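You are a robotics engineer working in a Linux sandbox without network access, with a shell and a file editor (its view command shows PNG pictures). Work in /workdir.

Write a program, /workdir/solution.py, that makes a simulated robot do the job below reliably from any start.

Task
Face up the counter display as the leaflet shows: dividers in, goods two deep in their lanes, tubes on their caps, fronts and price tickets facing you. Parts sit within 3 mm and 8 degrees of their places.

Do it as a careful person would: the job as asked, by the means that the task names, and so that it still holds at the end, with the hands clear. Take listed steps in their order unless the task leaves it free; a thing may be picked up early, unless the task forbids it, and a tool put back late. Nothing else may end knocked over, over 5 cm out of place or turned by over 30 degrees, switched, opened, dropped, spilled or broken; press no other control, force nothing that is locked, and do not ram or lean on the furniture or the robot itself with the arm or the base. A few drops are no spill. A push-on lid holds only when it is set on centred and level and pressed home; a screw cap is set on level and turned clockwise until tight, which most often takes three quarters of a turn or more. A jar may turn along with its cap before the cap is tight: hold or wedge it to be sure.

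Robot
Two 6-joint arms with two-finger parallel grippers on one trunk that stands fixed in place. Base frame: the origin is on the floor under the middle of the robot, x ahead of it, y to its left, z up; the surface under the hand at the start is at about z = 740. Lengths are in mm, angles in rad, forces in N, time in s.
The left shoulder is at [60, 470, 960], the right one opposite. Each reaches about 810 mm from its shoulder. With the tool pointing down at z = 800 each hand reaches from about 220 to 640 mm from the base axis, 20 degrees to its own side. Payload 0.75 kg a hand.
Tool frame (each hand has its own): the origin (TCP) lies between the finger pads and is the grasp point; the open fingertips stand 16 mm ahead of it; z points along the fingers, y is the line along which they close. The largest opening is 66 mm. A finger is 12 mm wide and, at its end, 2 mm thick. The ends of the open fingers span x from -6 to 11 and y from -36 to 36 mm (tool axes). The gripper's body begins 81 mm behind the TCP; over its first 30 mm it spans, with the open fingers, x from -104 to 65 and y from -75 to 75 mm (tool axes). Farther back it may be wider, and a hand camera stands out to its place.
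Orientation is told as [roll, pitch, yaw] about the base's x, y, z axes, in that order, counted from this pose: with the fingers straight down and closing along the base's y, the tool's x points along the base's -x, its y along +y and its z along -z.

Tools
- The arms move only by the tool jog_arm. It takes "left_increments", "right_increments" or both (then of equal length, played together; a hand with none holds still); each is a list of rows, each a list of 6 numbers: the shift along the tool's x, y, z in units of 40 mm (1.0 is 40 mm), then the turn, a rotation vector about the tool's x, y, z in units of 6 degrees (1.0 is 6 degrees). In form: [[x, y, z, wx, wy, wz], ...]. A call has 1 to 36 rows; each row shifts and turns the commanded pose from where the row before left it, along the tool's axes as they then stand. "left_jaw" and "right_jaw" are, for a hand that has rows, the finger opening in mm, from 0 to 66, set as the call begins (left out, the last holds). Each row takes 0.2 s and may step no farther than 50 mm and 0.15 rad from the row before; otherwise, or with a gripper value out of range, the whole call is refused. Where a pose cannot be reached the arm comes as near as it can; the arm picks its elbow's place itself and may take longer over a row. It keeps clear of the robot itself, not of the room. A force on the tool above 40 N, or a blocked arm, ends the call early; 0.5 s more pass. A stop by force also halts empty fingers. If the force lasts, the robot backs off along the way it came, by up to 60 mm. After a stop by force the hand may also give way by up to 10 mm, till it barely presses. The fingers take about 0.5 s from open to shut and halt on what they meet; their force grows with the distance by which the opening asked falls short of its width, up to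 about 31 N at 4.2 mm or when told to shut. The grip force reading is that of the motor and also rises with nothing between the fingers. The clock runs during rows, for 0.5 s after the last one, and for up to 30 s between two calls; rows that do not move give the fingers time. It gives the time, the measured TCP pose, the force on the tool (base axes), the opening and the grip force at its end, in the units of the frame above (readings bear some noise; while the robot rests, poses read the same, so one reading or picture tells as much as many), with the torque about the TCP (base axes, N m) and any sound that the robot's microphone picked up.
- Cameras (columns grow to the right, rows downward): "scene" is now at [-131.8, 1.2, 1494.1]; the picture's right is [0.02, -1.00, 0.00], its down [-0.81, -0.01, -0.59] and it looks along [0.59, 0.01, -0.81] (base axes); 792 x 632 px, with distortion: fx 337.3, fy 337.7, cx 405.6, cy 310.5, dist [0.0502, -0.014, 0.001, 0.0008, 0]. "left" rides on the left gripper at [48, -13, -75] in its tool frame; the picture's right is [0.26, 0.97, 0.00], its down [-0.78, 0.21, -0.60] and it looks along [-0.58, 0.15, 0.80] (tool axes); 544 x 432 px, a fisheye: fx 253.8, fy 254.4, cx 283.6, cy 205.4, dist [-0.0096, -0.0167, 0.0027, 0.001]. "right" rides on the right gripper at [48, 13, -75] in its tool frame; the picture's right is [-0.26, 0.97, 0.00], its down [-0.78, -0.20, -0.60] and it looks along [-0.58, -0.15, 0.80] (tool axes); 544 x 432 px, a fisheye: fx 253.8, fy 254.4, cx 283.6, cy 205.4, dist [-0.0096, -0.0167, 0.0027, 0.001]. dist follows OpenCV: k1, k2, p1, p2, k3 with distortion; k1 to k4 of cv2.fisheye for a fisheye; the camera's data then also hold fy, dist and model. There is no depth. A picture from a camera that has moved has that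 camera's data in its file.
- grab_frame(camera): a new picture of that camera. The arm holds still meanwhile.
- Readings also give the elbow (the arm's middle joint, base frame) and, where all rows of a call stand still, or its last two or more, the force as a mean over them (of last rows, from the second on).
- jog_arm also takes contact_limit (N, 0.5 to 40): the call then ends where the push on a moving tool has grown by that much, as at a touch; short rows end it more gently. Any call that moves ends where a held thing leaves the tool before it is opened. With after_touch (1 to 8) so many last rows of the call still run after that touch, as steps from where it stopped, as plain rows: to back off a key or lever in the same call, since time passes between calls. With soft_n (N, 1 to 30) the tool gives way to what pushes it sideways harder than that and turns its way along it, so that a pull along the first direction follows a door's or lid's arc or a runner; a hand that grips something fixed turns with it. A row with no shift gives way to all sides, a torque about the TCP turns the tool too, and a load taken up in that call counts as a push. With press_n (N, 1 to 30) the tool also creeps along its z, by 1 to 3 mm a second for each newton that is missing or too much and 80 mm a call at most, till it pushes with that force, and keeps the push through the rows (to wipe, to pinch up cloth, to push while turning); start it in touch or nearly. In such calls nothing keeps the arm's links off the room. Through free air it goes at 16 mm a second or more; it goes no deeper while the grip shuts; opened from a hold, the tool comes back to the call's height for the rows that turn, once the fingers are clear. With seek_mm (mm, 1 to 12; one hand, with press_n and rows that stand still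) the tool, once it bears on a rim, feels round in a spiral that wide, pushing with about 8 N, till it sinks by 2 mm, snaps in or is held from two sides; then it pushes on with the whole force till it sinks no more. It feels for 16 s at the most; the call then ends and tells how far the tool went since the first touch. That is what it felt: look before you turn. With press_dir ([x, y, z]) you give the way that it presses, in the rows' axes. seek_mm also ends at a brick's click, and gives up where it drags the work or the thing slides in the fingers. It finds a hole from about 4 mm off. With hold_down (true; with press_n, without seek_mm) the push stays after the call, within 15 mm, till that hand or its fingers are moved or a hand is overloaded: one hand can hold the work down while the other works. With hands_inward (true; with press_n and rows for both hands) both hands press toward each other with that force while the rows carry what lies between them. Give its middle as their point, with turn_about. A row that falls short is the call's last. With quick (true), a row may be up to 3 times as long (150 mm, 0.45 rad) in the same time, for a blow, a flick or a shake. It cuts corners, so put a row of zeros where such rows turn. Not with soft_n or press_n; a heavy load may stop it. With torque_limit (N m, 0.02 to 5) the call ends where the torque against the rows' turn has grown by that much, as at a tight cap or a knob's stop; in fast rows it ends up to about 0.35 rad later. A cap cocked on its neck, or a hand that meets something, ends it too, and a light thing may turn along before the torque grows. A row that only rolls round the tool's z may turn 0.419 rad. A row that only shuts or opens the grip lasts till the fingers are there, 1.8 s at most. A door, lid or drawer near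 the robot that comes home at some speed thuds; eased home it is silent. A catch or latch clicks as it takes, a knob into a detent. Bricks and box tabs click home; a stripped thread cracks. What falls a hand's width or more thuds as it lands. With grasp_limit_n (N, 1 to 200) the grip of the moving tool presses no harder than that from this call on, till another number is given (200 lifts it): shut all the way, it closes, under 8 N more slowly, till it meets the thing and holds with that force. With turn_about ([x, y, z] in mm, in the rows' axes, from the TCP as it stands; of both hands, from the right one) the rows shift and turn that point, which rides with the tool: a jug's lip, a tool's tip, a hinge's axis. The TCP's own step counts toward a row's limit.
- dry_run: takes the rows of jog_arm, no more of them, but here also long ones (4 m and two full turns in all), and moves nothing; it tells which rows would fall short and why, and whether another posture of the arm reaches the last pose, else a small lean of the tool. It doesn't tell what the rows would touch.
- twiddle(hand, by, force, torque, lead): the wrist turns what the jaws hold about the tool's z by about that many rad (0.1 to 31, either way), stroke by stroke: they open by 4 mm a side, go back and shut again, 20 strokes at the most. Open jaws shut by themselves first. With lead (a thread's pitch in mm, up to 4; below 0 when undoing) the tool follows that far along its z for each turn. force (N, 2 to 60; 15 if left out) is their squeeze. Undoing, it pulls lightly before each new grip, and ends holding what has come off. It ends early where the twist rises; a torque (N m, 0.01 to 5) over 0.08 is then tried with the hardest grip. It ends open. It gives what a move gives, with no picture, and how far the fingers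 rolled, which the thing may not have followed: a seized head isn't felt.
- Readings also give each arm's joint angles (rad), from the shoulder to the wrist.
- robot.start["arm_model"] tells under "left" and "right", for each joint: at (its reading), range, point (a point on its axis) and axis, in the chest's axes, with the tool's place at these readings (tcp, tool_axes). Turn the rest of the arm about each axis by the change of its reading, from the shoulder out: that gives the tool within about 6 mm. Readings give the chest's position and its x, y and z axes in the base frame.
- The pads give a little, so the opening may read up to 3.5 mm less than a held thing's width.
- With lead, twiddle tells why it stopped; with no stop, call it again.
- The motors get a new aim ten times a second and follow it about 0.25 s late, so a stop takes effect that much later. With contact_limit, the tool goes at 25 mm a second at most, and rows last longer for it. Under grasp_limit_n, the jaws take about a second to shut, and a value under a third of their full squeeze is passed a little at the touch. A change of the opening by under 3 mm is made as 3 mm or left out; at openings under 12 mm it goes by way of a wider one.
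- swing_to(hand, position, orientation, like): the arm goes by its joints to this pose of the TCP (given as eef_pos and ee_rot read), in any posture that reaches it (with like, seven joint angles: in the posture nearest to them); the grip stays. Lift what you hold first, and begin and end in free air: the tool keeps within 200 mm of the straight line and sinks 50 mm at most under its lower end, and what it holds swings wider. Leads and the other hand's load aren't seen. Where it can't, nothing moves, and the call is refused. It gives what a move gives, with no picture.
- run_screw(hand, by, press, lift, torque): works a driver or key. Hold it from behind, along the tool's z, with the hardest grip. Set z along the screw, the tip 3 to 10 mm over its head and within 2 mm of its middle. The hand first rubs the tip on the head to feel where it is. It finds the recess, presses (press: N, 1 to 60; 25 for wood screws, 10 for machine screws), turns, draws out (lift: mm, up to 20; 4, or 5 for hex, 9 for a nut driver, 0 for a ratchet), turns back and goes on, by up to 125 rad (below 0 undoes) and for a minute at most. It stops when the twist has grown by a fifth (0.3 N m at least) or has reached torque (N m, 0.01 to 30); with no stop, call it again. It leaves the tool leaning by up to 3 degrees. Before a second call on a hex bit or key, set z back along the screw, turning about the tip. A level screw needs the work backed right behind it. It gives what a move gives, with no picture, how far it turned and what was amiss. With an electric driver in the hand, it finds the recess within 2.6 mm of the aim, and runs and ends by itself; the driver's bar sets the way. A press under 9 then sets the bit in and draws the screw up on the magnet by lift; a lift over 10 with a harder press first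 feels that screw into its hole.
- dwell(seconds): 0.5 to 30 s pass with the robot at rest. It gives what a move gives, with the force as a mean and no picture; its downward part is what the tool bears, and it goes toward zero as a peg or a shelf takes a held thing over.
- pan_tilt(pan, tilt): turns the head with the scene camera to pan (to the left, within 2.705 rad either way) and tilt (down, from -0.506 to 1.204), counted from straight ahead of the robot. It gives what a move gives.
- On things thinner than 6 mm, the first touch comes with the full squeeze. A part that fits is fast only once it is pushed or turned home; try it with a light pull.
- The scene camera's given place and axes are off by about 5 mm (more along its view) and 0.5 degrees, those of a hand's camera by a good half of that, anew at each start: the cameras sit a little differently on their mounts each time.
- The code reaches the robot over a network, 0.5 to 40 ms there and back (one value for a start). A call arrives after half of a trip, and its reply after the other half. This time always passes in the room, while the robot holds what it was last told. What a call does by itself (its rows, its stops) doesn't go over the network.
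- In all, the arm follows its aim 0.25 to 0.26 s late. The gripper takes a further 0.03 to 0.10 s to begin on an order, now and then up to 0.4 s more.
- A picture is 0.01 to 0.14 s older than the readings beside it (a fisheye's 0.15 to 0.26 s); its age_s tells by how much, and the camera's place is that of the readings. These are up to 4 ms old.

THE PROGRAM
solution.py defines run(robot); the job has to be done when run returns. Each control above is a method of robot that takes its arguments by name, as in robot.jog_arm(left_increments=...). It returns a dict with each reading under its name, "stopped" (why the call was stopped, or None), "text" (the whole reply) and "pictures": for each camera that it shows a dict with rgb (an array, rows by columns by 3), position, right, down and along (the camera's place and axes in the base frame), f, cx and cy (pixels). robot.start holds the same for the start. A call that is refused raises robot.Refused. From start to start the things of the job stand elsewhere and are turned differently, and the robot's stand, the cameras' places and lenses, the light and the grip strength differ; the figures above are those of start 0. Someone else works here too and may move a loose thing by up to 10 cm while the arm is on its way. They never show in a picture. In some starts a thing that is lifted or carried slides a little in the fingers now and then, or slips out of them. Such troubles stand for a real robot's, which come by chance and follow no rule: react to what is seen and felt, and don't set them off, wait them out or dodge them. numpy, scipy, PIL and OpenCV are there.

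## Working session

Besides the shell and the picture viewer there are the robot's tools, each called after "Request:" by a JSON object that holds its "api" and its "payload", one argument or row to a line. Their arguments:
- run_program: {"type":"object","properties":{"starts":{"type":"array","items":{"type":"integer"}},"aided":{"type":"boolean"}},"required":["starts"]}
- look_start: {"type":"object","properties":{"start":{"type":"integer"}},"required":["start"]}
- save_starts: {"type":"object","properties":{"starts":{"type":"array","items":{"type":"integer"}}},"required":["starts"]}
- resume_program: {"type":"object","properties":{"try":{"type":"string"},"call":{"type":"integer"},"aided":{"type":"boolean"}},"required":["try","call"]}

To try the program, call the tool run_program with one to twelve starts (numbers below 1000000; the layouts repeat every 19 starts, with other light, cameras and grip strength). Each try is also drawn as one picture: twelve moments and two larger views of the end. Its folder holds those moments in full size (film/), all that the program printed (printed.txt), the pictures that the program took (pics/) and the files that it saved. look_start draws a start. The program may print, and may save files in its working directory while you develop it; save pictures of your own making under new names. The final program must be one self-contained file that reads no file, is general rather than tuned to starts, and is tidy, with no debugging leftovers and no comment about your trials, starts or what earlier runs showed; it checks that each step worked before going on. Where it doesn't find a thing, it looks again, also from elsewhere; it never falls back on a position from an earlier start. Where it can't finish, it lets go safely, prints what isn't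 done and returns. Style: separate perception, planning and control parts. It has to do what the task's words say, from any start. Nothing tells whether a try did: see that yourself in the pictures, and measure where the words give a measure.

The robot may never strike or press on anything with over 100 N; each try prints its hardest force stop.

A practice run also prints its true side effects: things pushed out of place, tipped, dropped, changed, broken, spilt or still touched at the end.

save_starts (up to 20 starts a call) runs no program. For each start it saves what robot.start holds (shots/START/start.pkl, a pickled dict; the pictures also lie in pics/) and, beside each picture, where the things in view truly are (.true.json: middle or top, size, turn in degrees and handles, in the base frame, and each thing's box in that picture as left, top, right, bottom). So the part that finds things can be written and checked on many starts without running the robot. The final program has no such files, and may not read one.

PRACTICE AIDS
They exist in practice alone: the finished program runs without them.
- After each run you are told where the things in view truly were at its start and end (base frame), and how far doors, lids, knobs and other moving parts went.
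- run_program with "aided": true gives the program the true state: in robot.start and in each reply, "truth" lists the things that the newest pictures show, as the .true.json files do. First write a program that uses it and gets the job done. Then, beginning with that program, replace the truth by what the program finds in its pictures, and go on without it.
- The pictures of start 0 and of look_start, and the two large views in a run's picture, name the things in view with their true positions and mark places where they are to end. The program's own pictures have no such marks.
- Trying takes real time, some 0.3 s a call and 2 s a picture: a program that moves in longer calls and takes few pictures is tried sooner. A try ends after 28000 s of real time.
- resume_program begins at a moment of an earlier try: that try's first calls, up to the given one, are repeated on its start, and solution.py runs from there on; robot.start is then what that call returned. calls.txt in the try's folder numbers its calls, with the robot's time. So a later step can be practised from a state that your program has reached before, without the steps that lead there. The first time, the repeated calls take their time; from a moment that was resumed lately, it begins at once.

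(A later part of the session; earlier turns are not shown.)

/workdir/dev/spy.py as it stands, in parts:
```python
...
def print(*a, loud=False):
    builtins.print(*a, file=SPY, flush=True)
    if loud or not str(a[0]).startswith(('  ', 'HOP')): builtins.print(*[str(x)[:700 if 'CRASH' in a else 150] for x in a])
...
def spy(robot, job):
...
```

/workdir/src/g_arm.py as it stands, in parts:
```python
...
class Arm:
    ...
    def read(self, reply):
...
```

```bash
cd /workdir && for s in 3 4; do echo == $s; awk '/CHECK step 3 True/{f=1} /CHECK step 4/{f=0} f' runs/018_start$s/spy.txt | sed -E 's/ d [0-9.]+\/[0-9.]+//; s/ [0-9.]+s$//; s/\[[^*]*(\*[a-z0-9]+)[^]]*\]/\1/' | grep -v " s \[\|front of" | cut -c1-150; done
```

```text
== 3
  CHECK step 3 True
HOP #572 t=1161 blue price ticket  [361. 139.] -> slot 2           (  81   40    0) l h 56 tilt  0 az  90 lift 30 tw 0 lean 18 cost 26.7
  #576 l *bpt92 err -1.9 1.9 -0.5 yaw -0.1 tilt 0/4.2 at -3.9 45.1 3.6
  #578 l *bpt77 err -1.8 1.8 -0.4 yaw -0.1 tilt 0/3.9 at -3.7 45.0 3.6
  #583 l *bpt81 err 3.6 -7.1 -4.7 yaw 0.2 tilt 3/11.3 at 8.7 29.9 80.8 in hand -3.2 0.9 4.9|-4.1 -11.3 -0.1 [bpt JUMP 10]
  holds: gap 3.8 (width 5.0) grip 32.7
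  #585 l *bpt83 err 5.1 -5.9 -4.0 yaw -3.2 tilt 20/21.5 at 69.5 30.2 105.8 in hand -3.1 0.9 4.8|-4.1 -11.3 -0.0
  #587 l *bpt93 err 4.3 -5.0 -4.7 yaw -3.2 tilt 20/21.2 at 82.6 39.0 42.0 in hand -3.1 0.9 4.7|-4.1 -11.2 -0.0
  #596 l [D84] err 4.8 -5.8 -3.9 yaw -3.3 tilt 20/21.2 at 82.1 38.3 33.8 in hand -3.1 0.9 4.7|-4.1 -11.1 0.0
  #599 l [D86] err 5.0 -3.7 -5.0 yaw -2.3 tilt 18/21.7 at 85.5 41.4 29.9 in hand -3.1 0.9 4.7|-4.1 -11.1 0.1
  #609 l [D83] err 4.6 -3.8 -4.2 yaw -1.8 tilt 18/21.5 at 83.0 36.9 33.6 in hand -3.1 0.9 4.7|-4.1 -11.0 0.1
  #612 l [D85] err 4.7 -3.8 -4.7 yaw -2.1 tilt 18/21.2 at 82.0 39.1 34.0 in hand -3.1 0.9 4.7|-4.1 -11.0 0.1
  #615 l [D87] err 5.0 -3.5 -5.5 yaw -2.2 tilt 18/21.4 at 83.4 39.5 29.3 in hand -3.1 0.8 4.8|-4.1 -11.0 0.1
  #619 l [D84] err 5.2 -3.3 -5.2 yaw -2.0 tilt 18/21.3 at 82.5 38.5 33.6 in hand -3.1 0.8 4.8|-4.1 -11.0 0.1
  #622 l [D86] err 4.2 -3.5 -4.7 yaw -2.0 tilt 18/21.5 at 83.6 39.4 29.1 in hand -3.1 0.8 4.8|-4.1 -11.0 0.1
  #625 l [D86] err 5.3 -4.0 -5.3 yaw -1.8 tilt 18/21.4 at 82.7 38.8 32.5 in hand -3.1 0.8 4.8|-4.1 -11.0 0.1
  #628 l [D85] err 5.6 -3.8 -4.5 yaw -2.2 tilt 18/21.5 at 84.1 39.1 29.3 in hand -3.1 0.8 4.8|-4.1 -10.9 0.1
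  #631 l *bpt77 err 3.5 -4.4 -5.0 yaw -0.4 tilt 5/11.9 at 6.5 27.7 78.5 in hand -3.0 0.8 4.8|-4.2 -10.9 0.1
  #633 l *bpt52 err 3.3 -3.6 -6.1 yaw 0.1 tilt 7/0.7 at 2.5 42.5 26.9 in hand -3.0 0.8 4.8|-4.2 -10.9 0.1
  #639 l *bpt61 err 3.5 -3.9 -6.0 yaw -0.0 tilt 7/0.3 at 1.5 41.2 19.0 in hand -3.0 0.8 4.8|-4.2 -10.9 0.1
  #642 l *bpt54 err 2.9 -1.9 -7.4 yaw 0.8 tilt 5/0.9 at 3.2 43.2 8.6 in hand -3.0 0.7 4.7|-4.2 -10.9 0.1
  #646 l *bpt59 err 2.3 -1.6 -7.1 yaw 0.0 tilt 4/1.2 at 1.7 41.2 18.9 in hand -3.0 0.7 4.8|-4.2 -10.9 0.1
  #649 l *bpt57 err 2.8 -2.1 -7.2 yaw -0.9 tilt 4/1.0 at 2.1 41.8 8.8 in hand -3.0 0.7 4.8|-4.2 -10.9 0.1
  #652 l *bpt53 err 3.3 -2.0 -6.6 yaw -0.1 tilt 4/1.1 at 1.6 40.8 20.4 in hand -3.0 0.7 4.8|-4.2 -10.9 0.1
  #655 l *bpt63 err 2.4 -2.0 -7.2 yaw -0.1 tilt 4/0.8 at 0.7 43.0 8.8 in hand -3.0 0.6 4.8|-4.2 -10.9 0.0
  #660 l *bpt50 err 2.6 -1.7 -6.6 yaw -0.1 tilt 3/1.2 at 2.0 41.1 20.4 in hand -3.0 0.6 4.7|-4.2 -10.9 0.0
  #663 l *bpt59 err 3.1 -2.3 -7.3 yaw -0.2 tilt 5/0.8 at 1.3 41.7 8.7 in hand -3.0 0.6 4.7|-4.2 -10.9 0.0
  TROUBLE #673 the blue price ticket does not go in
Trying anew, for the blue price ticket does not go in.
  #675 l [D87] 
  #677 l [D86]  [bpt JUMP 8]
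HOP #677 t=1333 blue price ticket  [366. 134.] -> slot 2           (  81   40    0) l h 56 tilt  0 az  90 lift 30 tw 0 lean 18 cost 26.9
  #681 l *bpt91 err 3.1 3.7 -6.3 yaw 1.1 tilt 11/5.8 at 5.6 40.9 3.8
  #683 l *bpt74 err 0.4 3.0 -5.9 yaw 0.2 tilt 11/0.1 at 0.3 40.0 4.1
  TROUBLE #684 the blue price ticket has moved
Trying anew, for the blue price ticket has moved.
HOP #684 t=1357 white price ticket [361. 224.] -> slot 3           (  81  -40    0) l h 56 tilt 12 az  90 lift 30 tw 0 lean 18 cost 27.4
  #687 l *wpt96 err -2.1 -0.9 0.2 yaw 0.2 tilt 0/4.2 at -4.1 127.1 4.3
  #689 l *wpt96 err -1.9 -0.7 0.2 yaw 0.2 tilt 0/4.0 at -3.8 127.3 4.3
  #693 l *wpt55 err 0.8 -0.4 -0.7 yaw 0.4 tilt 4/3.7 at 2.1 115.4 82.3 in hand -0.6 -0.1 0.1|-0.1 -0.6 -0.1
  holds: gap 3.8 (width 5.0) grip 32.7
  #695 l *wpt76 err 6.3 -1.7 -11.0 yaw -1.7 tilt 18/20.0 at 75.6 -56.6 96.5 in hand -0.9 1.9 11.3|-0.7 -6.8 0.5 [wpt JUMP 11]
  #697 l *wpt76 err 0.8 -1.9 -2.3 yaw -0.1 tilt 19/17.2 at 77.4 -42.7 53.8 in hand 0.5 1.4 -0.2|1.2 -6.5 -2.0 [wpt JUMP 11]
  #703 l *wpt76 err 1.7 -3.3 -0.6 yaw -0.1 tilt 20/18.2 at 82.7 -41.3 33.6 in hand 0.5 1.4 -0.4|1.3 -6.4 -2.0
  #706 l *wpt79 err 1.3 -3.3 -0.5 yaw -0.5 tilt 20/18.3 at 83.4 -39.1 27.7 in hand 0.5 1.4 -0.4|1.3 -6.3 -1.9
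  #711 l *wpt83 err 0.8 -2.3 -0.4 yaw -0.1 tilt 20/18.1 at 81.8 -40.3 33.9 in hand 0.5 1.4 -0.4|1.3 -6.3 -1.9
  #714 l *wpt84 err 0.8 -2.6 -0.2 yaw 0.3 tilt 20/18.4 at 82.9 -39.6 28.1 in hand 0.4 1.4 -0.4|1.3 -6.3 -1.9
  #720 l *wpt86 err 1.8 -3.0 -2.0 yaw 0.1 tilt 20/18.2 at 81.9 -41.0 32.3 in hand 0.5 1.4 -0.5|1.3 -6.3 -1.9
  #723 l *wpt88 err 1.2 -2.8 -0.4 yaw 0.2 tilt 20/18.6 at 83.4 -39.8 27.0 in hand 0.5 1.4 -0.5|1.3 -6.3 -1.9
  #726 l *wpt47 err 7.3 -0.4 -15.4 yaw -1.9 tilt 10/11.2 at 85.5 -35.9 9.1 [wpt JUMP 12]
  #728 l *wpt20 err -1.5 -1.0 -6.0 yaw 0.0 tilt 11/0.3 at 81.5 -40.0 18.0
  #730 l *wpt60 err 5.2 -1.2 -6.5 yaw -2.0 tilt 11/7.9 at 88.3 -36.6 17.7 [wpt JUMP 7]
  #732 l *wpt71 err 1.4 -1.1 -2.9 yaw -1.1 tilt 10/9.8 at 83.7 -35.6 21.5 [wpt JUMP 6]
  #734 l *wpt72 err -0.7 -0.4 -7.1 yaw -2.0 tilt 10/12.6 at 76.5 -36.2 17.5
  PLACED believed -5.0 3.8 -0.5 -1/13 true 0.5 1.0 6.0 1/10
HOP #734 t=1452 green price ticket [362.  54.] -> slot 4           (  81 -120    0) r h 53 tilt 36 az  90 lift 30 tw 0 lean 12 cost 20.7
  #740 r *gpt54 err 0.4 -0.8 -0.4 yaw 0.2 tilt 0/0.2 at 0.4 -42.7 3.6
  #742 r *gpt85 err 1.1 -0.7 -0.5 yaw -0.4 tilt 0/3.0 at 2.4 -42.7 3.6
  #747 r *gpt63 err 0.8 -3.0 3.8 yaw 0.1 tilt 8/3.0 at -2.0 -74.2 73.8 in hand -1.2 -0.2 1.5|0.1 -0.2 -0.0
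  holds: gap 3.8 (width 5.0) grip 32.9
  #750 r *gpt88 err 0.8 -1.9 -2.5 yaw -1.1 tilt 14/12.8 at 72.5 -149.5 91.2 in hand -1.8 -0.5 7.5|-0.0 -1.4 -1.4 [gpt JUMP 6]
  #752 r *gpt85 err 0.7 -1.4 -3.0 yaw -0.8 tilt 15/12.3 at 80.1 -119.3 42.6 in hand -1.7 -0.5 7.7|-0.1 -1.4 -1.4
  #756 r *gpt70 err 0.4 -0.7 -2.3 yaw -1.1 tilt 15/12.7 at 83.1 -118.6 35.3 in hand -1.8 -0.6 7.7|-0.1 -1.5 -1.4
  #759 r *gpt72 err 0.3 -0.8 -2.9 yaw -1.0 tilt 15/12.3 at 82.7 -119.7 25.7 in hand -1.7 -0.6 7.9|-0.1 -1.5 -1.3
  #762 r *gpt70 err 0.4 2.2 -9.4 yaw -3.7 tilt 10/12.6 at 80.0 -122.9 15.2
  #764 r *gpt62 err 0.9 0.0 -4.8 yaw -1.8 tilt 10/1.9 at 81.9 -119.7 19.2
  #766 r *gpt73 err 0.9 0.1 -4.7 yaw -1.8 tilt 10/2.1 at 82.0 -119.6 19.3
  #768 r *gpt73 err 1.0 0.0 -4.7 yaw -1.9 tilt 10/2.1 at 82.0 -119.5 19.4
  PLACED believed 0.5 0.5 1.4 -2/2 true 0.5 0.0 6.0 0/10
HOP #768 t=1528 orange price ticket [361. -32.] -> slot 1           (  81  120    0) l h 53 tilt 36 az  90 lift 30 tw 0 lean 12 cost 14.9
  #774 l *opt98 err -0.4 -0.2 -0.7 yaw 0.2 tilt 0/0.9 at -0.9 -129.1 3.3
  #776 l *opt88 err -0.0 -0.3 -0.7 yaw 0.2 tilt 0/0.1 at -0.2 -129.2 3.3
  #781 l *opt97 err 0.1 -0.6 -0.8 yaw 0.4 tilt 0/0.3 at -0.1 -99.5 73.2 in hand -0.2 0.1 0.0|0.0 0.3 0.0
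  holds: gap 3.8 (width 5.0) grip 33.1
  #784 l *opt92 err 0.4 0.4 -0.2 yaw -0.2 tilt 12/11.9 at 72.7 147.3 95.3 in hand -0.2 -0.0 0.1|-0.0 0.3 0.0
  #786 l *opt92 err -0.1 -0.3 -0.4 yaw -0.2 tilt 12/12.0 at 79.2 117.6 42.1 in hand -0.2 -0.0 0.0|-0.0 0.3 0.0
  #792 l *opt79 err 0.6 -0.3 -1.0 yaw -0.2 tilt 13/12.9 at 83.3 119.9 33.7 in hand -0.1 -0.1 -0.0|0.0 0.3 0.0
  #795 l *opt95 err -0.1 0.2 -0.6 yaw 0.1 tilt 13/12.3 at 82.3 120.1 24.0 in hand -0.1 -0.0 0.0|0.0 0.3 0.0
  #798 l *opt97 err -0.1 -0.0 -0.8 yaw -0.1 tilt 1/0.5 at 82.6 120.0 17.2
  #800 l *opt96 err 0.8 -0.2 -1.1 yaw -0.1 tilt 0/0.3 at 82.6 119.8 16.9
  #802 l *opt100 err 0.7 -0.2 -1.1 yaw -0.1 tilt 0/0.1 at 82.6 119.8 16.9
  PLACED believed 1.1 -0.2 -1.1 -0/0 true 0.5 0.0 0.0 0/0
HOP #802 t=1592 blue price ticket  [362. 136.] -> slot 2           (  82   40    0) l h 56 tilt 12 az  90 lift 30 tw 0 lean 18 cost 9.4
  #807 l *bpt89 err 6.9 -5.1 -6.5 yaw 0.7 tilt 11/13.3 at 12.8 32.0 4.1 [bpt JUMP 10]
  TROUBLE #808 the blue price ticket has moved
Trying anew, for the blue price ticket has moved.
HOP #808 t=1609 blue price ticket  [374. 128.] -> slot 2           (  82   40    0) l h 56 tilt 12 az  90 lift 30 tw 0 lean 18 cost 10.0
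  #812 l *bpt88 err 3.8 3.1 -6.2 yaw 1.1 tilt 11/6.3 at 6.6 40.2 4.0 [bpt JUMP 9]
  TROUBLE #813 the blue price ticket has moved
Trying anew, for the blue price ticket has moved.
HOP #813 t=1623 blue price ticket  [367. 137.] -> slot 2           (  81   40    0) l h 55 tilt 24 az  90 lift 30 tw 0 lean 18 cost 10.0
  #817 l *bpt90 err 3.7 3.7 -6.2 yaw 1.1 tilt 11/6.4 at 6.5 40.8 4.0
  #819 l *bpt69 err 3.6 3.7 -6.2 yaw 0.9 tilt 11/6.4 at 6.4 40.8 4.0
  #825 l *bpt89 err 1.2 -1.7 -10.5 yaw -0.7 tilt 13/10.4 at 0.3 53.3 73.9 in hand 0.6 1.8 5.7|2.7 4.6 2.7 [bpt JUMP 7]
  holds: gap 3.8 (width 5.0) grip 33.1
  #827 l *bpt95 err 3.9 -4.3 -18.2 yaw 1.2 tilt 19/20.7 at 67.6 50.1 94.5 in hand -1.4 3.4 13.8|2.0 10.2 0.4 [bpt JUMP 8]
  #829 l *bpt92 err 4.8 -3.4 -18.5 yaw 0.7 tilt 19/21.1 at 82.1 39.6 41.2 in hand -1.4 3.3 13.8|1.9 9.9 0.4
  #834 l *bpt79 err 4.8 -2.2 -19.1 yaw 0.8 tilt 19/20.9 at 82.0 38.9 33.6 in hand -1.4 3.3 13.9|1.9 9.9 0.5
  #837 l *bpt89 err 3.7 -2.9 -18.8 yaw 1.0 tilt 20/21.3 at 82.1 39.0 25.0 in hand -1.4 3.2 13.6|1.9 9.9 0.5
  #840 l *bpt64 err 5.3 -5.5 -18.0 yaw 3.9 tilt 4/5.5 at 80.5 38.9 12.1 [bpt JUMP 7]
  #842 l *bpt19 err 37.3 -12.6 36.0 yaw 0.9 tilt 90/5.5 at 80.5 38.9 12.1
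  #844 l *bpt17 err 37.3 -12.6 36.0 yaw 0.9 tilt 90/5.5 at 80.5 38.9 12.1
  PLACED believed -1.0 -1.1 -5.9 3/6 true -37.5 9.0 -42.0 2/90
  #846 l [D91 bpt27] 
  #848 l [D82 bpt22] 
== 4
  CHECK step 3 True
HOP #888 t=1722 blue price ticket  [366. 142.] -> slot 2           (  82   40    0) l h 56 tilt  0 az  90 lift 30 tw 0 lean 18 cost 26.2
  #892 l *bpt75 err 0.0 0.9 -0.2 yaw 0.1 tilt 0/0.0 at 0.0 42.9 3.8
  #894 l *bpt45 err 0.1 0.8 -0.2 yaw 0.0 tilt 0/0.1 at 0.1 42.9 3.8
  #899 l *bpt54 err 0.6 -1.1 -1.0 yaw -0.4 tilt 0/0.0 at 2.6 42.9 84.0 in hand -0.8 -0.1 0.6|-0.0 0.9 -0.1
  holds: gap 3.7 (width 5.0) grip 33.2
  #901 l *bpt73 err 6.3 -6.0 -12.4 yaw -3.4 tilt 18/17.8 at 72.4 32.5 91.8 in hand -2.3 2.3 14.0|1.9 -7.1 2.2 [bpt JUMP 14]
  #903 l *bpt62 err 7.4 -5.2 -13.3 yaw -5.0 tilt 21/18.3 at 81.5 39.7 43.0 in hand -2.2 2.3 14.0|1.8 -7.3 2.1
  #906 l *bpt87 err 6.7 -5.0 -13.6 yaw -5.0 tilt 21/18.2 at 81.8 38.8 33.7 in hand -2.2 2.3 13.9|1.8 -7.5 2.0
  #909 l *bpt86 err 7.3 -4.7 -13.6 yaw -5.1 tilt 21/18.1 at 82.4 39.3 23.7 in hand -2.2 2.3 13.8|1.8 -7.5 2.0
  #912 l *bpt52 err 11.9 -2.0 -12.3 yaw -2.3 tilt 9/8.0 at 87.2 46.0 18.0 [bpt JUMP 11]
  #914 l *bpt56 err 4.6 -1.3 0.3 yaw -1.5 tilt 9/4.2 at 88.3 45.1 30.3 [bpt JUMP 14]
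  #916 l *bpt36 err -1.5 -6.0 -12.0 yaw -0.0 tilt 9/0.1 at 81.5 40.0 18.0
  #918 l *bpt19 err -14.5 -5.0 -4.0 yaw -4.0 tilt 44/0.1 at 81.5 40.0 18.0
  #920 l *bpt16 err -14.5 -5.0 -4.0 yaw -4.0 tilt 44/0.1 at 81.5 40.0 18.0
  PLACED believed -0.0 -0.0 0.0 -0/0 true 14.5 5.0 4.0 4/44
HOP #920 t=1790 white price ticket [365. 227.] -> slot 3           (  82  -40    0) l h 56 tilt  0 az  90 lift 30 tw 0 lean 18 cost 19.0
  #924 l *wpt96 err -0.0 0.5 -0.1 yaw 0.1 tilt 0/0.0 at -0.1 127.6 3.9
  #926 l *wpt89 err 0.0 0.5 -0.1 yaw 0.1 tilt 0/0.2 at -0.1 127.5 3.9
  #930 l *wpt50 err 0.6 -0.7 -1.3 yaw 0.2 tilt 0/0.4 at 1.7 127.3 82.7 in hand -1.1 -0.1 1.5|-0.1 0.2 -0.1
  holds: gap 3.7 (width 5.0) grip 33.0
  #933 l *wpt38 err 0.6 -1.2 -0.5 yaw -0.1 tilt 18/18.2 at 66.6 -40.4 106.8 in hand -1.0 -0.0 1.5|-0.0 0.1 0.0
  #935 l *wpt52 err 0.4 -0.9 -1.2 yaw 0.1 tilt 18/18.3 at 83.5 -39.0 45.1 in hand -1.0 -0.0 1.5|0.0 0.0 0.0
  #937 l *wpt56 err 1.1 0.2 -0.9 yaw 0.2 tilt 18/17.7 at 82.0 -40.9 34.3 in hand -1.0 -0.1 1.6|0.0 0.0 0.1
  #940 l *wpt46 err 0.2 -0.6 -1.5 yaw -0.1 tilt 19/18.2 at 82.3 -39.6 25.8 in hand -1.0 -0.1 1.6|0.0 0.0 0.1
  #943 l *wpt64 err -4.9 -1.1 1.5 yaw -1.6 tilt 0/6.2 at 75.3 -40.8 19.7
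  #945 l *wpt66 err -7.8 -0.6 7.0 yaw -5.6 tilt 3/9.2 at 71.8 -41.9 25.4 [wpt JUMP 9]
  #947 l *wpt65 err -7.7 -0.6 7.1 yaw -5.4 tilt 3/9.4 at 71.8 -41.9 25.5 [wpt JUMP 9]
  #949 l *wpt68 err -1.6 -3.7 -3.9 yaw -10.6 tilt 0/15.0 at 76.1 -47.8 14.9 [wpt JUMP 13]
  #951 l *wpt68 err -1.4 -3.6 -4.0 yaw -10.3 tilt 0/14.9 at 76.3 -47.7 14.8
  PLACED believed -5.2 -7.7 -3.2 -10/15 true 0.5 1.0 0.0 0/0
HOP #951 t=1854 green price ticket [366.  56.] -> slot 4           (  82 -120    0) r h 53 tilt 36 az  90 lift 30 tw 0 lean 12 cost 12.9
  #957 r *gpt68 err 0.4 -0.0 -0.2 yaw 0.2 tilt 0/0.6 at 0.6 -43.0 3.8
  #959 r *gpt71 err 0.6 0.0 -0.2 yaw 0.1 tilt 0/1.1 at 1.0 -42.9 3.8
  #965 r *gpt58 err 1.4 -0.3 0.2 yaw 0.2 tilt 1/0.6 at 1.7 -73.3 72.2 in hand 0.5 -0.1 -0.1|0.2 0.1 -0.0
  holds: gap 3.7 (width 5.0) grip 33.3
  #968 r *gpt94 err 0.4 0.3 0.4 yaw 0.0 tilt 12/11.8 at 72.6 -148.6 95.0 in hand 0.5 -0.1 0.1|0.2 0.1 -0.1
  #970 r *gpt85 err 1.0 2.3 -11.4 yaw -0.3 tilt 12/13.9 at 83.2 -116.5 31.3 in hand -4.4 -2.5 10.7|-1.6 0.4 -0.7 [gpt JUMP 12]
  #975 r *gpt80 err 1.2 2.6 -11.7 yaw -0.0 tilt 12/13.2 at 82.1 -119.1 34.0 in hand -4.3 -2.5 10.6|-1.6 0.5 -0.7
  #978 r *gpt85 err 0.6 2.4 -11.7 yaw -0.0 tilt 11/12.1 at 84.1 -120.5 25.8 in hand -4.3 -2.5 10.8|-1.6 0.6 -0.8
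  #981 r *gpt74 err -0.8 1.3 -10.0 yaw 0.6 tilt 10/6.9 at 78.4 -120.0 14.1
  #983 r *gpt78 err -1.4 6.2 -9.9 yaw -1.0 tilt 10/12.7 at 78.0 -118.3 14.8 [gpt JUMP 7]
  #985 r *gpt44 err -6.3 0.0 -6.5 yaw -1.6 tilt 12/2.0 at 79.6 -119.9 17.5
  #987 r *gpt77 err 4.9 5.7 -9.2 yaw 4.5 tilt 11/2.6 at 88.0 -113.4 14.8 [gpt JUMP 12]
  #989 r *gpt94 err 6.1 9.1 -15.0 yaw 3.4 tilt 11/3.7 at 88.6 -111.7 9.1 [gpt JUMP 7]
  PLACED believed 7.1 8.3 -8.9 4/4 true 2.5 0.0 6.0 1/11
HOP #989 t=1930 orange price ticket [366. -30.] -> slot 1           (  82  120    0) l h 53 tilt 36 az  90 lift 30 tw 0 lean 12 cost 6.9
  #995 l *opt97 err -0.5 -0.3 -0.4 yaw -0.1 tilt 0/1.6 at -1.3 -128.2 3.6
  #997 l *opt92 err -1.6 -0.8 -0.5 yaw 0.1 tilt 0/4.0 at -3.4 -128.8 3.6
  #1003 l *opt89 err -4.3 -5.0 -9.2 yaw 2.0 tilt 13/7.4 at -5.6 -98.0 57.0 in hand -12.0 1.7 15.4|-2.0 0.2 -3.6 [opt JUMP 19]
  holds: gap 3.7 (width 5.0) grip 32.8
  #1006 l [D70 bpt34] err -0.8 -4.1 -9.8 yaw -2.1 tilt 21/12.0 at 72.6 148.9 97.7 in hand -12.0 1.7 15.4|-2.0 0.2 -3.6
  #1008 l [D72 bpt36 nt39] err -0.4 -4.5 -10.6 yaw -2.2 tilt 20/11.9 at 80.9 118.2 43.0 in hand -11.9 1.7 15.4|-2.0 0.2 -3.6
  #1011 l [D69 bpt38 nt37] err -0.4 -4.4 -10.2 yaw -1.9 tilt 20/11.8 at 82.9 119.4 33.4 in hand -11.9 1.7 15.3|-1.9 0.2 -3.7
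  #1014 l [D70 bpt41 nt36] err -0.5 -4.3 -9.7 yaw -1.3 tilt 20/12.0 at 81.9 116.6 25.9 in hand -11.9 1.7 15.3|-1.9 0.2 -3.7
  #1017 l *opt100 err 3.8 -5.5 -10.5 yaw -1.5 tilt 10/4.9 at 89.0 113.5 13.6 [opt JUMP 10]
  #1019 l *opt82 err 4.8 -5.7 -10.7 yaw -1.5 tilt 10/5.4 at 89.2 113.3 13.4
  #1021 l *opt87 err 5.8 -10.0 -14.0 yaw -1.3 tilt 10/7.0 at 90.8 110.0 10.2 [opt JUMP 6]
  PLACED believed 9.3 -10.0 -7.8 -2/7 true 0.5 -1.0 6.0 -1/10
  #1023 l [D71 wpt45 gpt13] 
  #1026 l [D83 opt0 bpt16] 
```

```bash
cd /workdir && cat > dev/an10.py <<'E'
import re,sys,glob
for f in sorted(glob.glob('/workdir/runs/%s_start*/spy.txt'%sys.argv[1])):
    print('==',f.split('/')[-2])
    for h in open(f).read().split('HOP ')[1:]:
        L=h.split('\n'); 
        if 'ticket' in L[0] and len(sys.argv)<3: continue
        held=[l for l in L if 'in hand' in l]
        out=[]
        for l in held[:3]:
            m=re.search(r'err (\S+) (\S+) (\S+) yaw (\S+) tilt (\S+)/(\S+) .*in hand (\S+) (\S+) ([^|]+)\|(\S+) (\S+) (\S+)',l)
            if m: v=list(map(float,m.groups())); out.append(v)
        odd=any(abs(v[2])>2.5 or abs(v[4]-v[5])>2.5 or abs(v[8])>2.5 or abs(v[0])>3.5 or abs(v[1])>3.5 for v in out) or 'TROUBLE' in h or 'JUMP' in h.split('CHECK')[0]
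        if odd:
            print(L[0][:125])
            for l in L[1:]:
                if 'CHECK' in l: break
                if 'in hand' in l or 'TROUBLE' in l or 'PLACED' in l or 'touch' in l or 'JUMP' in l or 'LOST' in l: print('  ',re.sub(r' d [0-9.]+/[0-9.]+| [0-9.]+s$','',re.sub(r'\[D[^*\]]*(\*[a-z0-9]+)?[^]]*\]',r'\1',l))[:150])
E
python dev/an10.py 018 | wc; python dev/an10.py 018 | awk '/== 018_start3/{exit} 1'
```

```text
    253    4667   23277
== 018_start0
#195 t=379 orange tube        [472. 239.] -> back of lane 1   ( 194  120    0) l h 92 tilt 62 az 105 lift 30 tw 0 lean 0 cost
     #212 l  err 0.2 -1.2 0.4 yaw -3.8 tilt 1/0.4 at 183.9 162.4 111.4 in hand -0.8 0.0 0.4|0.0 0.1 -0.0
     #214 l  err 0.4 -1.4 0.6 yaw -3.1 tilt 1/0.3 at 192.9 119.8 42.6 in hand -0.8 0.0 0.4|0.0 0.1 -0.0
     touch: pressure 2.0 -> 6.7 in 1, height 0.6 off 0.9 0.2
     #222 l  err -0.2 -1.3 -0.5 yaw -4.1 tilt 0/0.4 at 194.5 119.9 33.5 in hand -1.3 0.0 0.7|0.0 0.1 -0.0
     touch: pressure -3.7 -> 5.9 in 2, height -0.2 off 0.9 -0.3
     #227 l *ot53 err -0.9 5.7 0.2 yaw 0.1 tilt 0/0.3 at 193.6 126.4 30.2 [ot JUMP 7]
     PLACED believed -0.3 6.5 0.2 4/0 true 0.7 1.1 0.0 4/0
#229 t=455 orange tube        [608.  76.] -> back of lane 1   ( 194  120    0) l h 92 tilt 68 az 120 lift 56 tw 0 lean 0 cost
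     #244 l  err -1.9 4.2 -0.9 yaw 1.1 tilt 0/0.3 at 171.7 161.1 107.1 in hand -0.1 0.0 -0.4|0.2 0.2 0.1
     #246 l  err -3.1 3.6 -1.2 yaw 0.8 tilt 0/0.2 at 193.1 118.7 41.8 in hand -0.1 0.0 -0.4|0.2 0.2 0.1
     touch: pressure 0.9 -> 3.5 in 1, height -1.4 off -0.2 1.5
     #252 l  err -2.7 3.7 0.5 yaw -0.1 tilt 0/0.5 at 195.0 119.0 35.5 in hand 1.2 0.0 -1.0|0.2 0.2 0.1
     touch: pressure -1.5 -> 3.8 in 1, height 1.2 off 1.5 -0.6
     #263 l  err -2.7 3.5 1.8 yaw -0.0 tilt 0/0.2 at 195.8 119.4 35.8 in hand 1.2 0.0 -1.0|0.2 0.2 0.1
     touch: pressure -0.5 -> 5.0 in 1, height 1.5 off 1.5 -0.4
     #266 l  err -1.9 3.8 1.4 yaw 0.0 tilt 0/0.1 at 195.1 119.8 32.4 in hand 1.2 0.0 -1.0|0.2 0.2 0.1
     touch: pressure -1.3 -> 4.6 in 1, height 1.9 off 1.8 -0.2
     PLACED believed 2.3 -0.5 0.0 0/0 true 3.7 -4.0 0.0 0/0
#468 t=897 orange tube        [609.  67.] -> back of lane 1   ( 194  120    0) l h 92 tilt 68 az 120 lift 30 tw 0 lean 0 cost
     #481 l  err -0.1 -1.5 -0.4 yaw -2.9 tilt 11/0.1 at 169.0 161.7 104.6 in hand -1.5 0.0 1.3|-0.0 0.1 -0.2
     #483 l  err 0.4 -1.2 -0.1 yaw -3.0 tilt 11/0.4 at 192.4 120.5 41.0 in hand -1.5 0.0 1.3|-0.0 0.1 -0.2
     touch: pressure 3.6 -> 3.6 in 0, height 6.1 off 0.7 -0.5
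     #494 l  err 0.1 -1.3 -6.7 yaw -2.9 tilt 10/0.2 at 194.5 119.5 32.3 in hand -7.2 0.0 3.6|-0.0 0.1 -0.2
     touch: pressure 3.4 -> 3.4 in 0, height 2.3 off 0.8 -0.5
     #497 l *ot50 err -0.9 0.2 0.2 yaw 0.8 tilt 0/0.2 at 203.4 107.0 30.2 [ot JUMP 15]
     PLACED believed 10.3 -12.5 0.3 7/0 true 10.7 -12.9 0.0 6/0
#633 t=1222 white tube         [375. 311.] -> front of lane 3  ( 137  -40    0) l h 92 tilt 62 az 150 lift 30 tw 0 lean 0 cos
     #646 l  err 0.0 -1.2 -0.5 yaw -4.3 tilt 0/0.3 at 99.7 -18.2 111.5 in hand -0.1 0.0 -1.0|-0.1 -0.1 0.0
     #648 l  err -0.7 -0.8 -2.8 yaw -3.8 tilt 1/0.1 at 137.6 -40.9 45.2 in hand -0.1 0.0 -1.0|-0.1 -0.1 0.0
     touch: pressure -4.6 -> 6.2 in 3, height -3.2 off 0.2 0.5
     #661 l  err -0.2 -1.0 3.2 yaw -4.0 tilt 0/0.5 at 138.6 -41.6 36.2 in hand 2.8 -0.0 -2.5|-0.1 -0.1 0.0
     #664 l  err 0.6 -1.6 3.5 yaw -4.1 tilt 0/0.0 at 136.7 -40.5 33.5 in hand 2.8 -0.0 -2.5|-0.1 -0.1 0.0
     touch: pressure 1.7 -> 8.8 in 1, height 3.1 off 0.5 -0.2
     PLACED believed 0.1 0.8 -0.0 4/0 true 0.6 1.1 0.0 4/0
#670 t=1285 navy tube          [392. 434.] -> front of lane 2  ( 137   40    0) l h 92 tilt 56 az 150 lift 30 tw 0 lean 0 cos
     #687 l [] err 15.8 -40.2 61.0 yaw -60.3 tilt 15/1.4 at -30.8 525.7 63.1 in hand 0.7 0.0 -0.5|-0.1 -0.1 0.1
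     #689 l [] err 22.3 -67.8 38.5 yaw -57.4 tilt 55/0.4 at -23.0 484.0 13.5 in hand 0.7 0.0 -0.5|-0.1 -0.1 0.1
     touch: pressure -0.9 -> 5.5 in 1, height 2.7 off 0.4 -0.7
     #694 l  err -16.5 -80.6 80.9 yaw 32.0 tilt 96/0.0 at -23.4 483.0 -0.1 [nt LOST]
     TROUBLE #696 the left arm was stopped: stopped in row 6 (left hand): the held thing left the tool; the commanded pose is now the measured one
== 018_start2
#63 t=126 lane divider       [403. -87.] -> groove 2         ( 168    0    0) r h 47 tilt  0 az 180 lift 30 tw 0 lean 0 cost 
     #72 r *ld78 err -0.4 0.2 0.1 yaw 0.0 tilt 0/0.1 at 43.5 66.1 80.6 in hand -0.1 -0.1 -0.7|0.1 0.3 0.0
     #74 r *ld79 err 0.4 -0.1 -0.7 yaw -0.2 tilt 1/0.2 at 168.4 -1.2 108.8 in hand -0.1 -0.1 -0.8|0.2 0.3 0.1
     #76 r  err 0.5 -0.3 -2.7 yaw -0.1 tilt 1/0.2 at 168.5 0.7 44.8 in hand -0.1 -0.1 -0.8|0.2 0.3 0.1
     #82 r  err 0.8 0.7 -0.6 yaw -0.1 tilt 1/0.4 at 170.0 0.8 34.9 in hand -0.1 -0.1 -0.8|0.2 0.3 0.1
     #85 r  err 1.1 0.5 -0.0 yaw 0.0 tilt 0/0.1 at 168.0 0.4 19.5 in hand -0.1 -0.1 -0.8|0.2 0.3 0.1
     PLACED believed -0.0 0.3 0.0 0/0 true 0.0 0.0 -0.5 0/0
#216 t=419 orange tube        [492.  98.] -> back of lane 1   ( 194  120    0) l h 92 tilt 68 az 105 lift 30 tw 0 lean 0 cost
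     #231 l  err -0.8 -0.1 -0.1 yaw 0.2 tilt 0/0.3 at 181.8 165.1 106.9 in hand -1.6 0.0 0.5|-0.1 0.0 -0.0
     #233 l  err -0.8 -0.0 -0.3 yaw 0.1 tilt 0/0.3 at 192.6 119.2 41.7 in hand -1.6 0.0 0.5|-0.1 0.0 -0.0
     touch: pressure 1.4 -> 4.9 in 1, height -0.5 off 0.9 1.7
     #238 l  err -0.6 -0.3 -0.1 yaw 0.1 tilt 1/0.3 at 194.5 120.1 32.9 in hand -1.2 -0.0 0.3|-0.1 0.0 -0.0
     touch: pressure -1.6 -> 7.1 in 2, height -0.2 off 0.6 0.3
     #243 l *ot57 err -1.2 7.2 0.2 yaw 0.6 tilt 0/0.3 at 194.2 126.7 30.2 [ot JUMP 7]
     PLACED believed 0.4 6.9 0.2 1/0 true 1.7 0.0 0.0 0/0
#245 t=483 orange tube        [554. -27.] -> back of lane 1   ( 194  120    0) l h 92 tilt 68 az 105 lift 56 tw 0 lean 0 cost
     #257 l  err -2.3 8.0 -0.6 yaw 0.0 tilt 0/0.4 at 180.5 166.5 103.4 in hand -1.0 0.0 0.9|-0.1 -0.0 -0.2
     #259 l  err -2.6 8.2 0.1 yaw 0.1 tilt 0/0.6 at 193.2 120.8 41.1 in hand -1.0 0.0 0.9|-0.1 -0.0 -0.2
     touch: pressure 2.1 -> 6.0 in 1, height -0.0 off 1.1 -0.2
     #264 l  err -2.1 7.9 0.5 yaw 0.1 tilt 0/0.1 at 195.2 119.6 33.5 in hand -1.0 -0.0 0.9|-0.1 -0.0 -0.2
     touch: pressure -0.1 -> 4.2 in 1, height 0.3 off 0.9 -0.1
     PLACED believed 1.3 -0.1 -0.0 0/0 true 3.7 -8.0 0.0 0/0
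#565 t=1121 orange tube        [ 459. -477.] -> front of lane 1  ( 137  120    0) r h 92 tilt 68 az 165 lift 30 tw 0 lean 0 c
     #582 r  err -0.4 -0.6 -0.5 yaw -0.6 tilt 0/0.5 at 92.1 137.0 105.5 in hand 1.1 0.0 0.9|0.1 -0.3 0.3
     #584 r  err -0.1 -1.0 -0.7 yaw -0.9 tilt 0/0.1 at 137.8 119.0 40.3 in hand 1.1 0.0 0.9|0.1 -0.3 0.3
     touch: pressure 3.7 -> 3.7 in 0, height 6.6 off 1.1 2.5
     #588 r  err -0.0 -1.3 -7.3 yaw -1.2 tilt 0/0.5 at 137.5 121.3 35.7 in hand -5.0 0.0 3.3|0.1 -0.3 0.3
     touch: pressure 4.8 -> 4.8 in 0, height 5.7 off 0.7 1.3
     #592 r  err -0.1 -0.6 -8.0 yaw -1.3 tilt 0/0.4 at 137.4 120.8 34.0 in hand -5.0 0.0 3.3|0.1 -0.3 0.3
     touch: pressure 4.8 -> 4.8 in 0, height 4.0 off 0.6 0.8
     PLACED believed 0.4 1.3 -0.0 1/0 true 0.6 2.0 0.0 1/0Traceback (most recent call last):
  File "/workdir/dev/an10.py", line 17, in <module>
    if 'in hand' in l or 'TROUBLE' in l or 'PLACED' in l or 'touch' in l or 'JUMP' in l or 'LOST' in l: print('  ',re.sub(r' d [0-9.]+/[0-9.]+| [0-9.]+s$','',re.sub(r'\[D[^*\]]*(\*[a-z0-9]+)?[^]]*\]',r'\1',l))[:150])
                                                                                                        ~~~~~^^^^^^^^^^^^^^^^^^^^^^^^^^^^^^^^^^^^^^^^^^^^^^^^^^^^^^^^^^^^^^^^^^^^^^^^^^^^^^^^^^^^^^^^^^^^^^^^^^^^^^^^^^^
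BrokenPipeError: [Errno 32] Broken pipe
```

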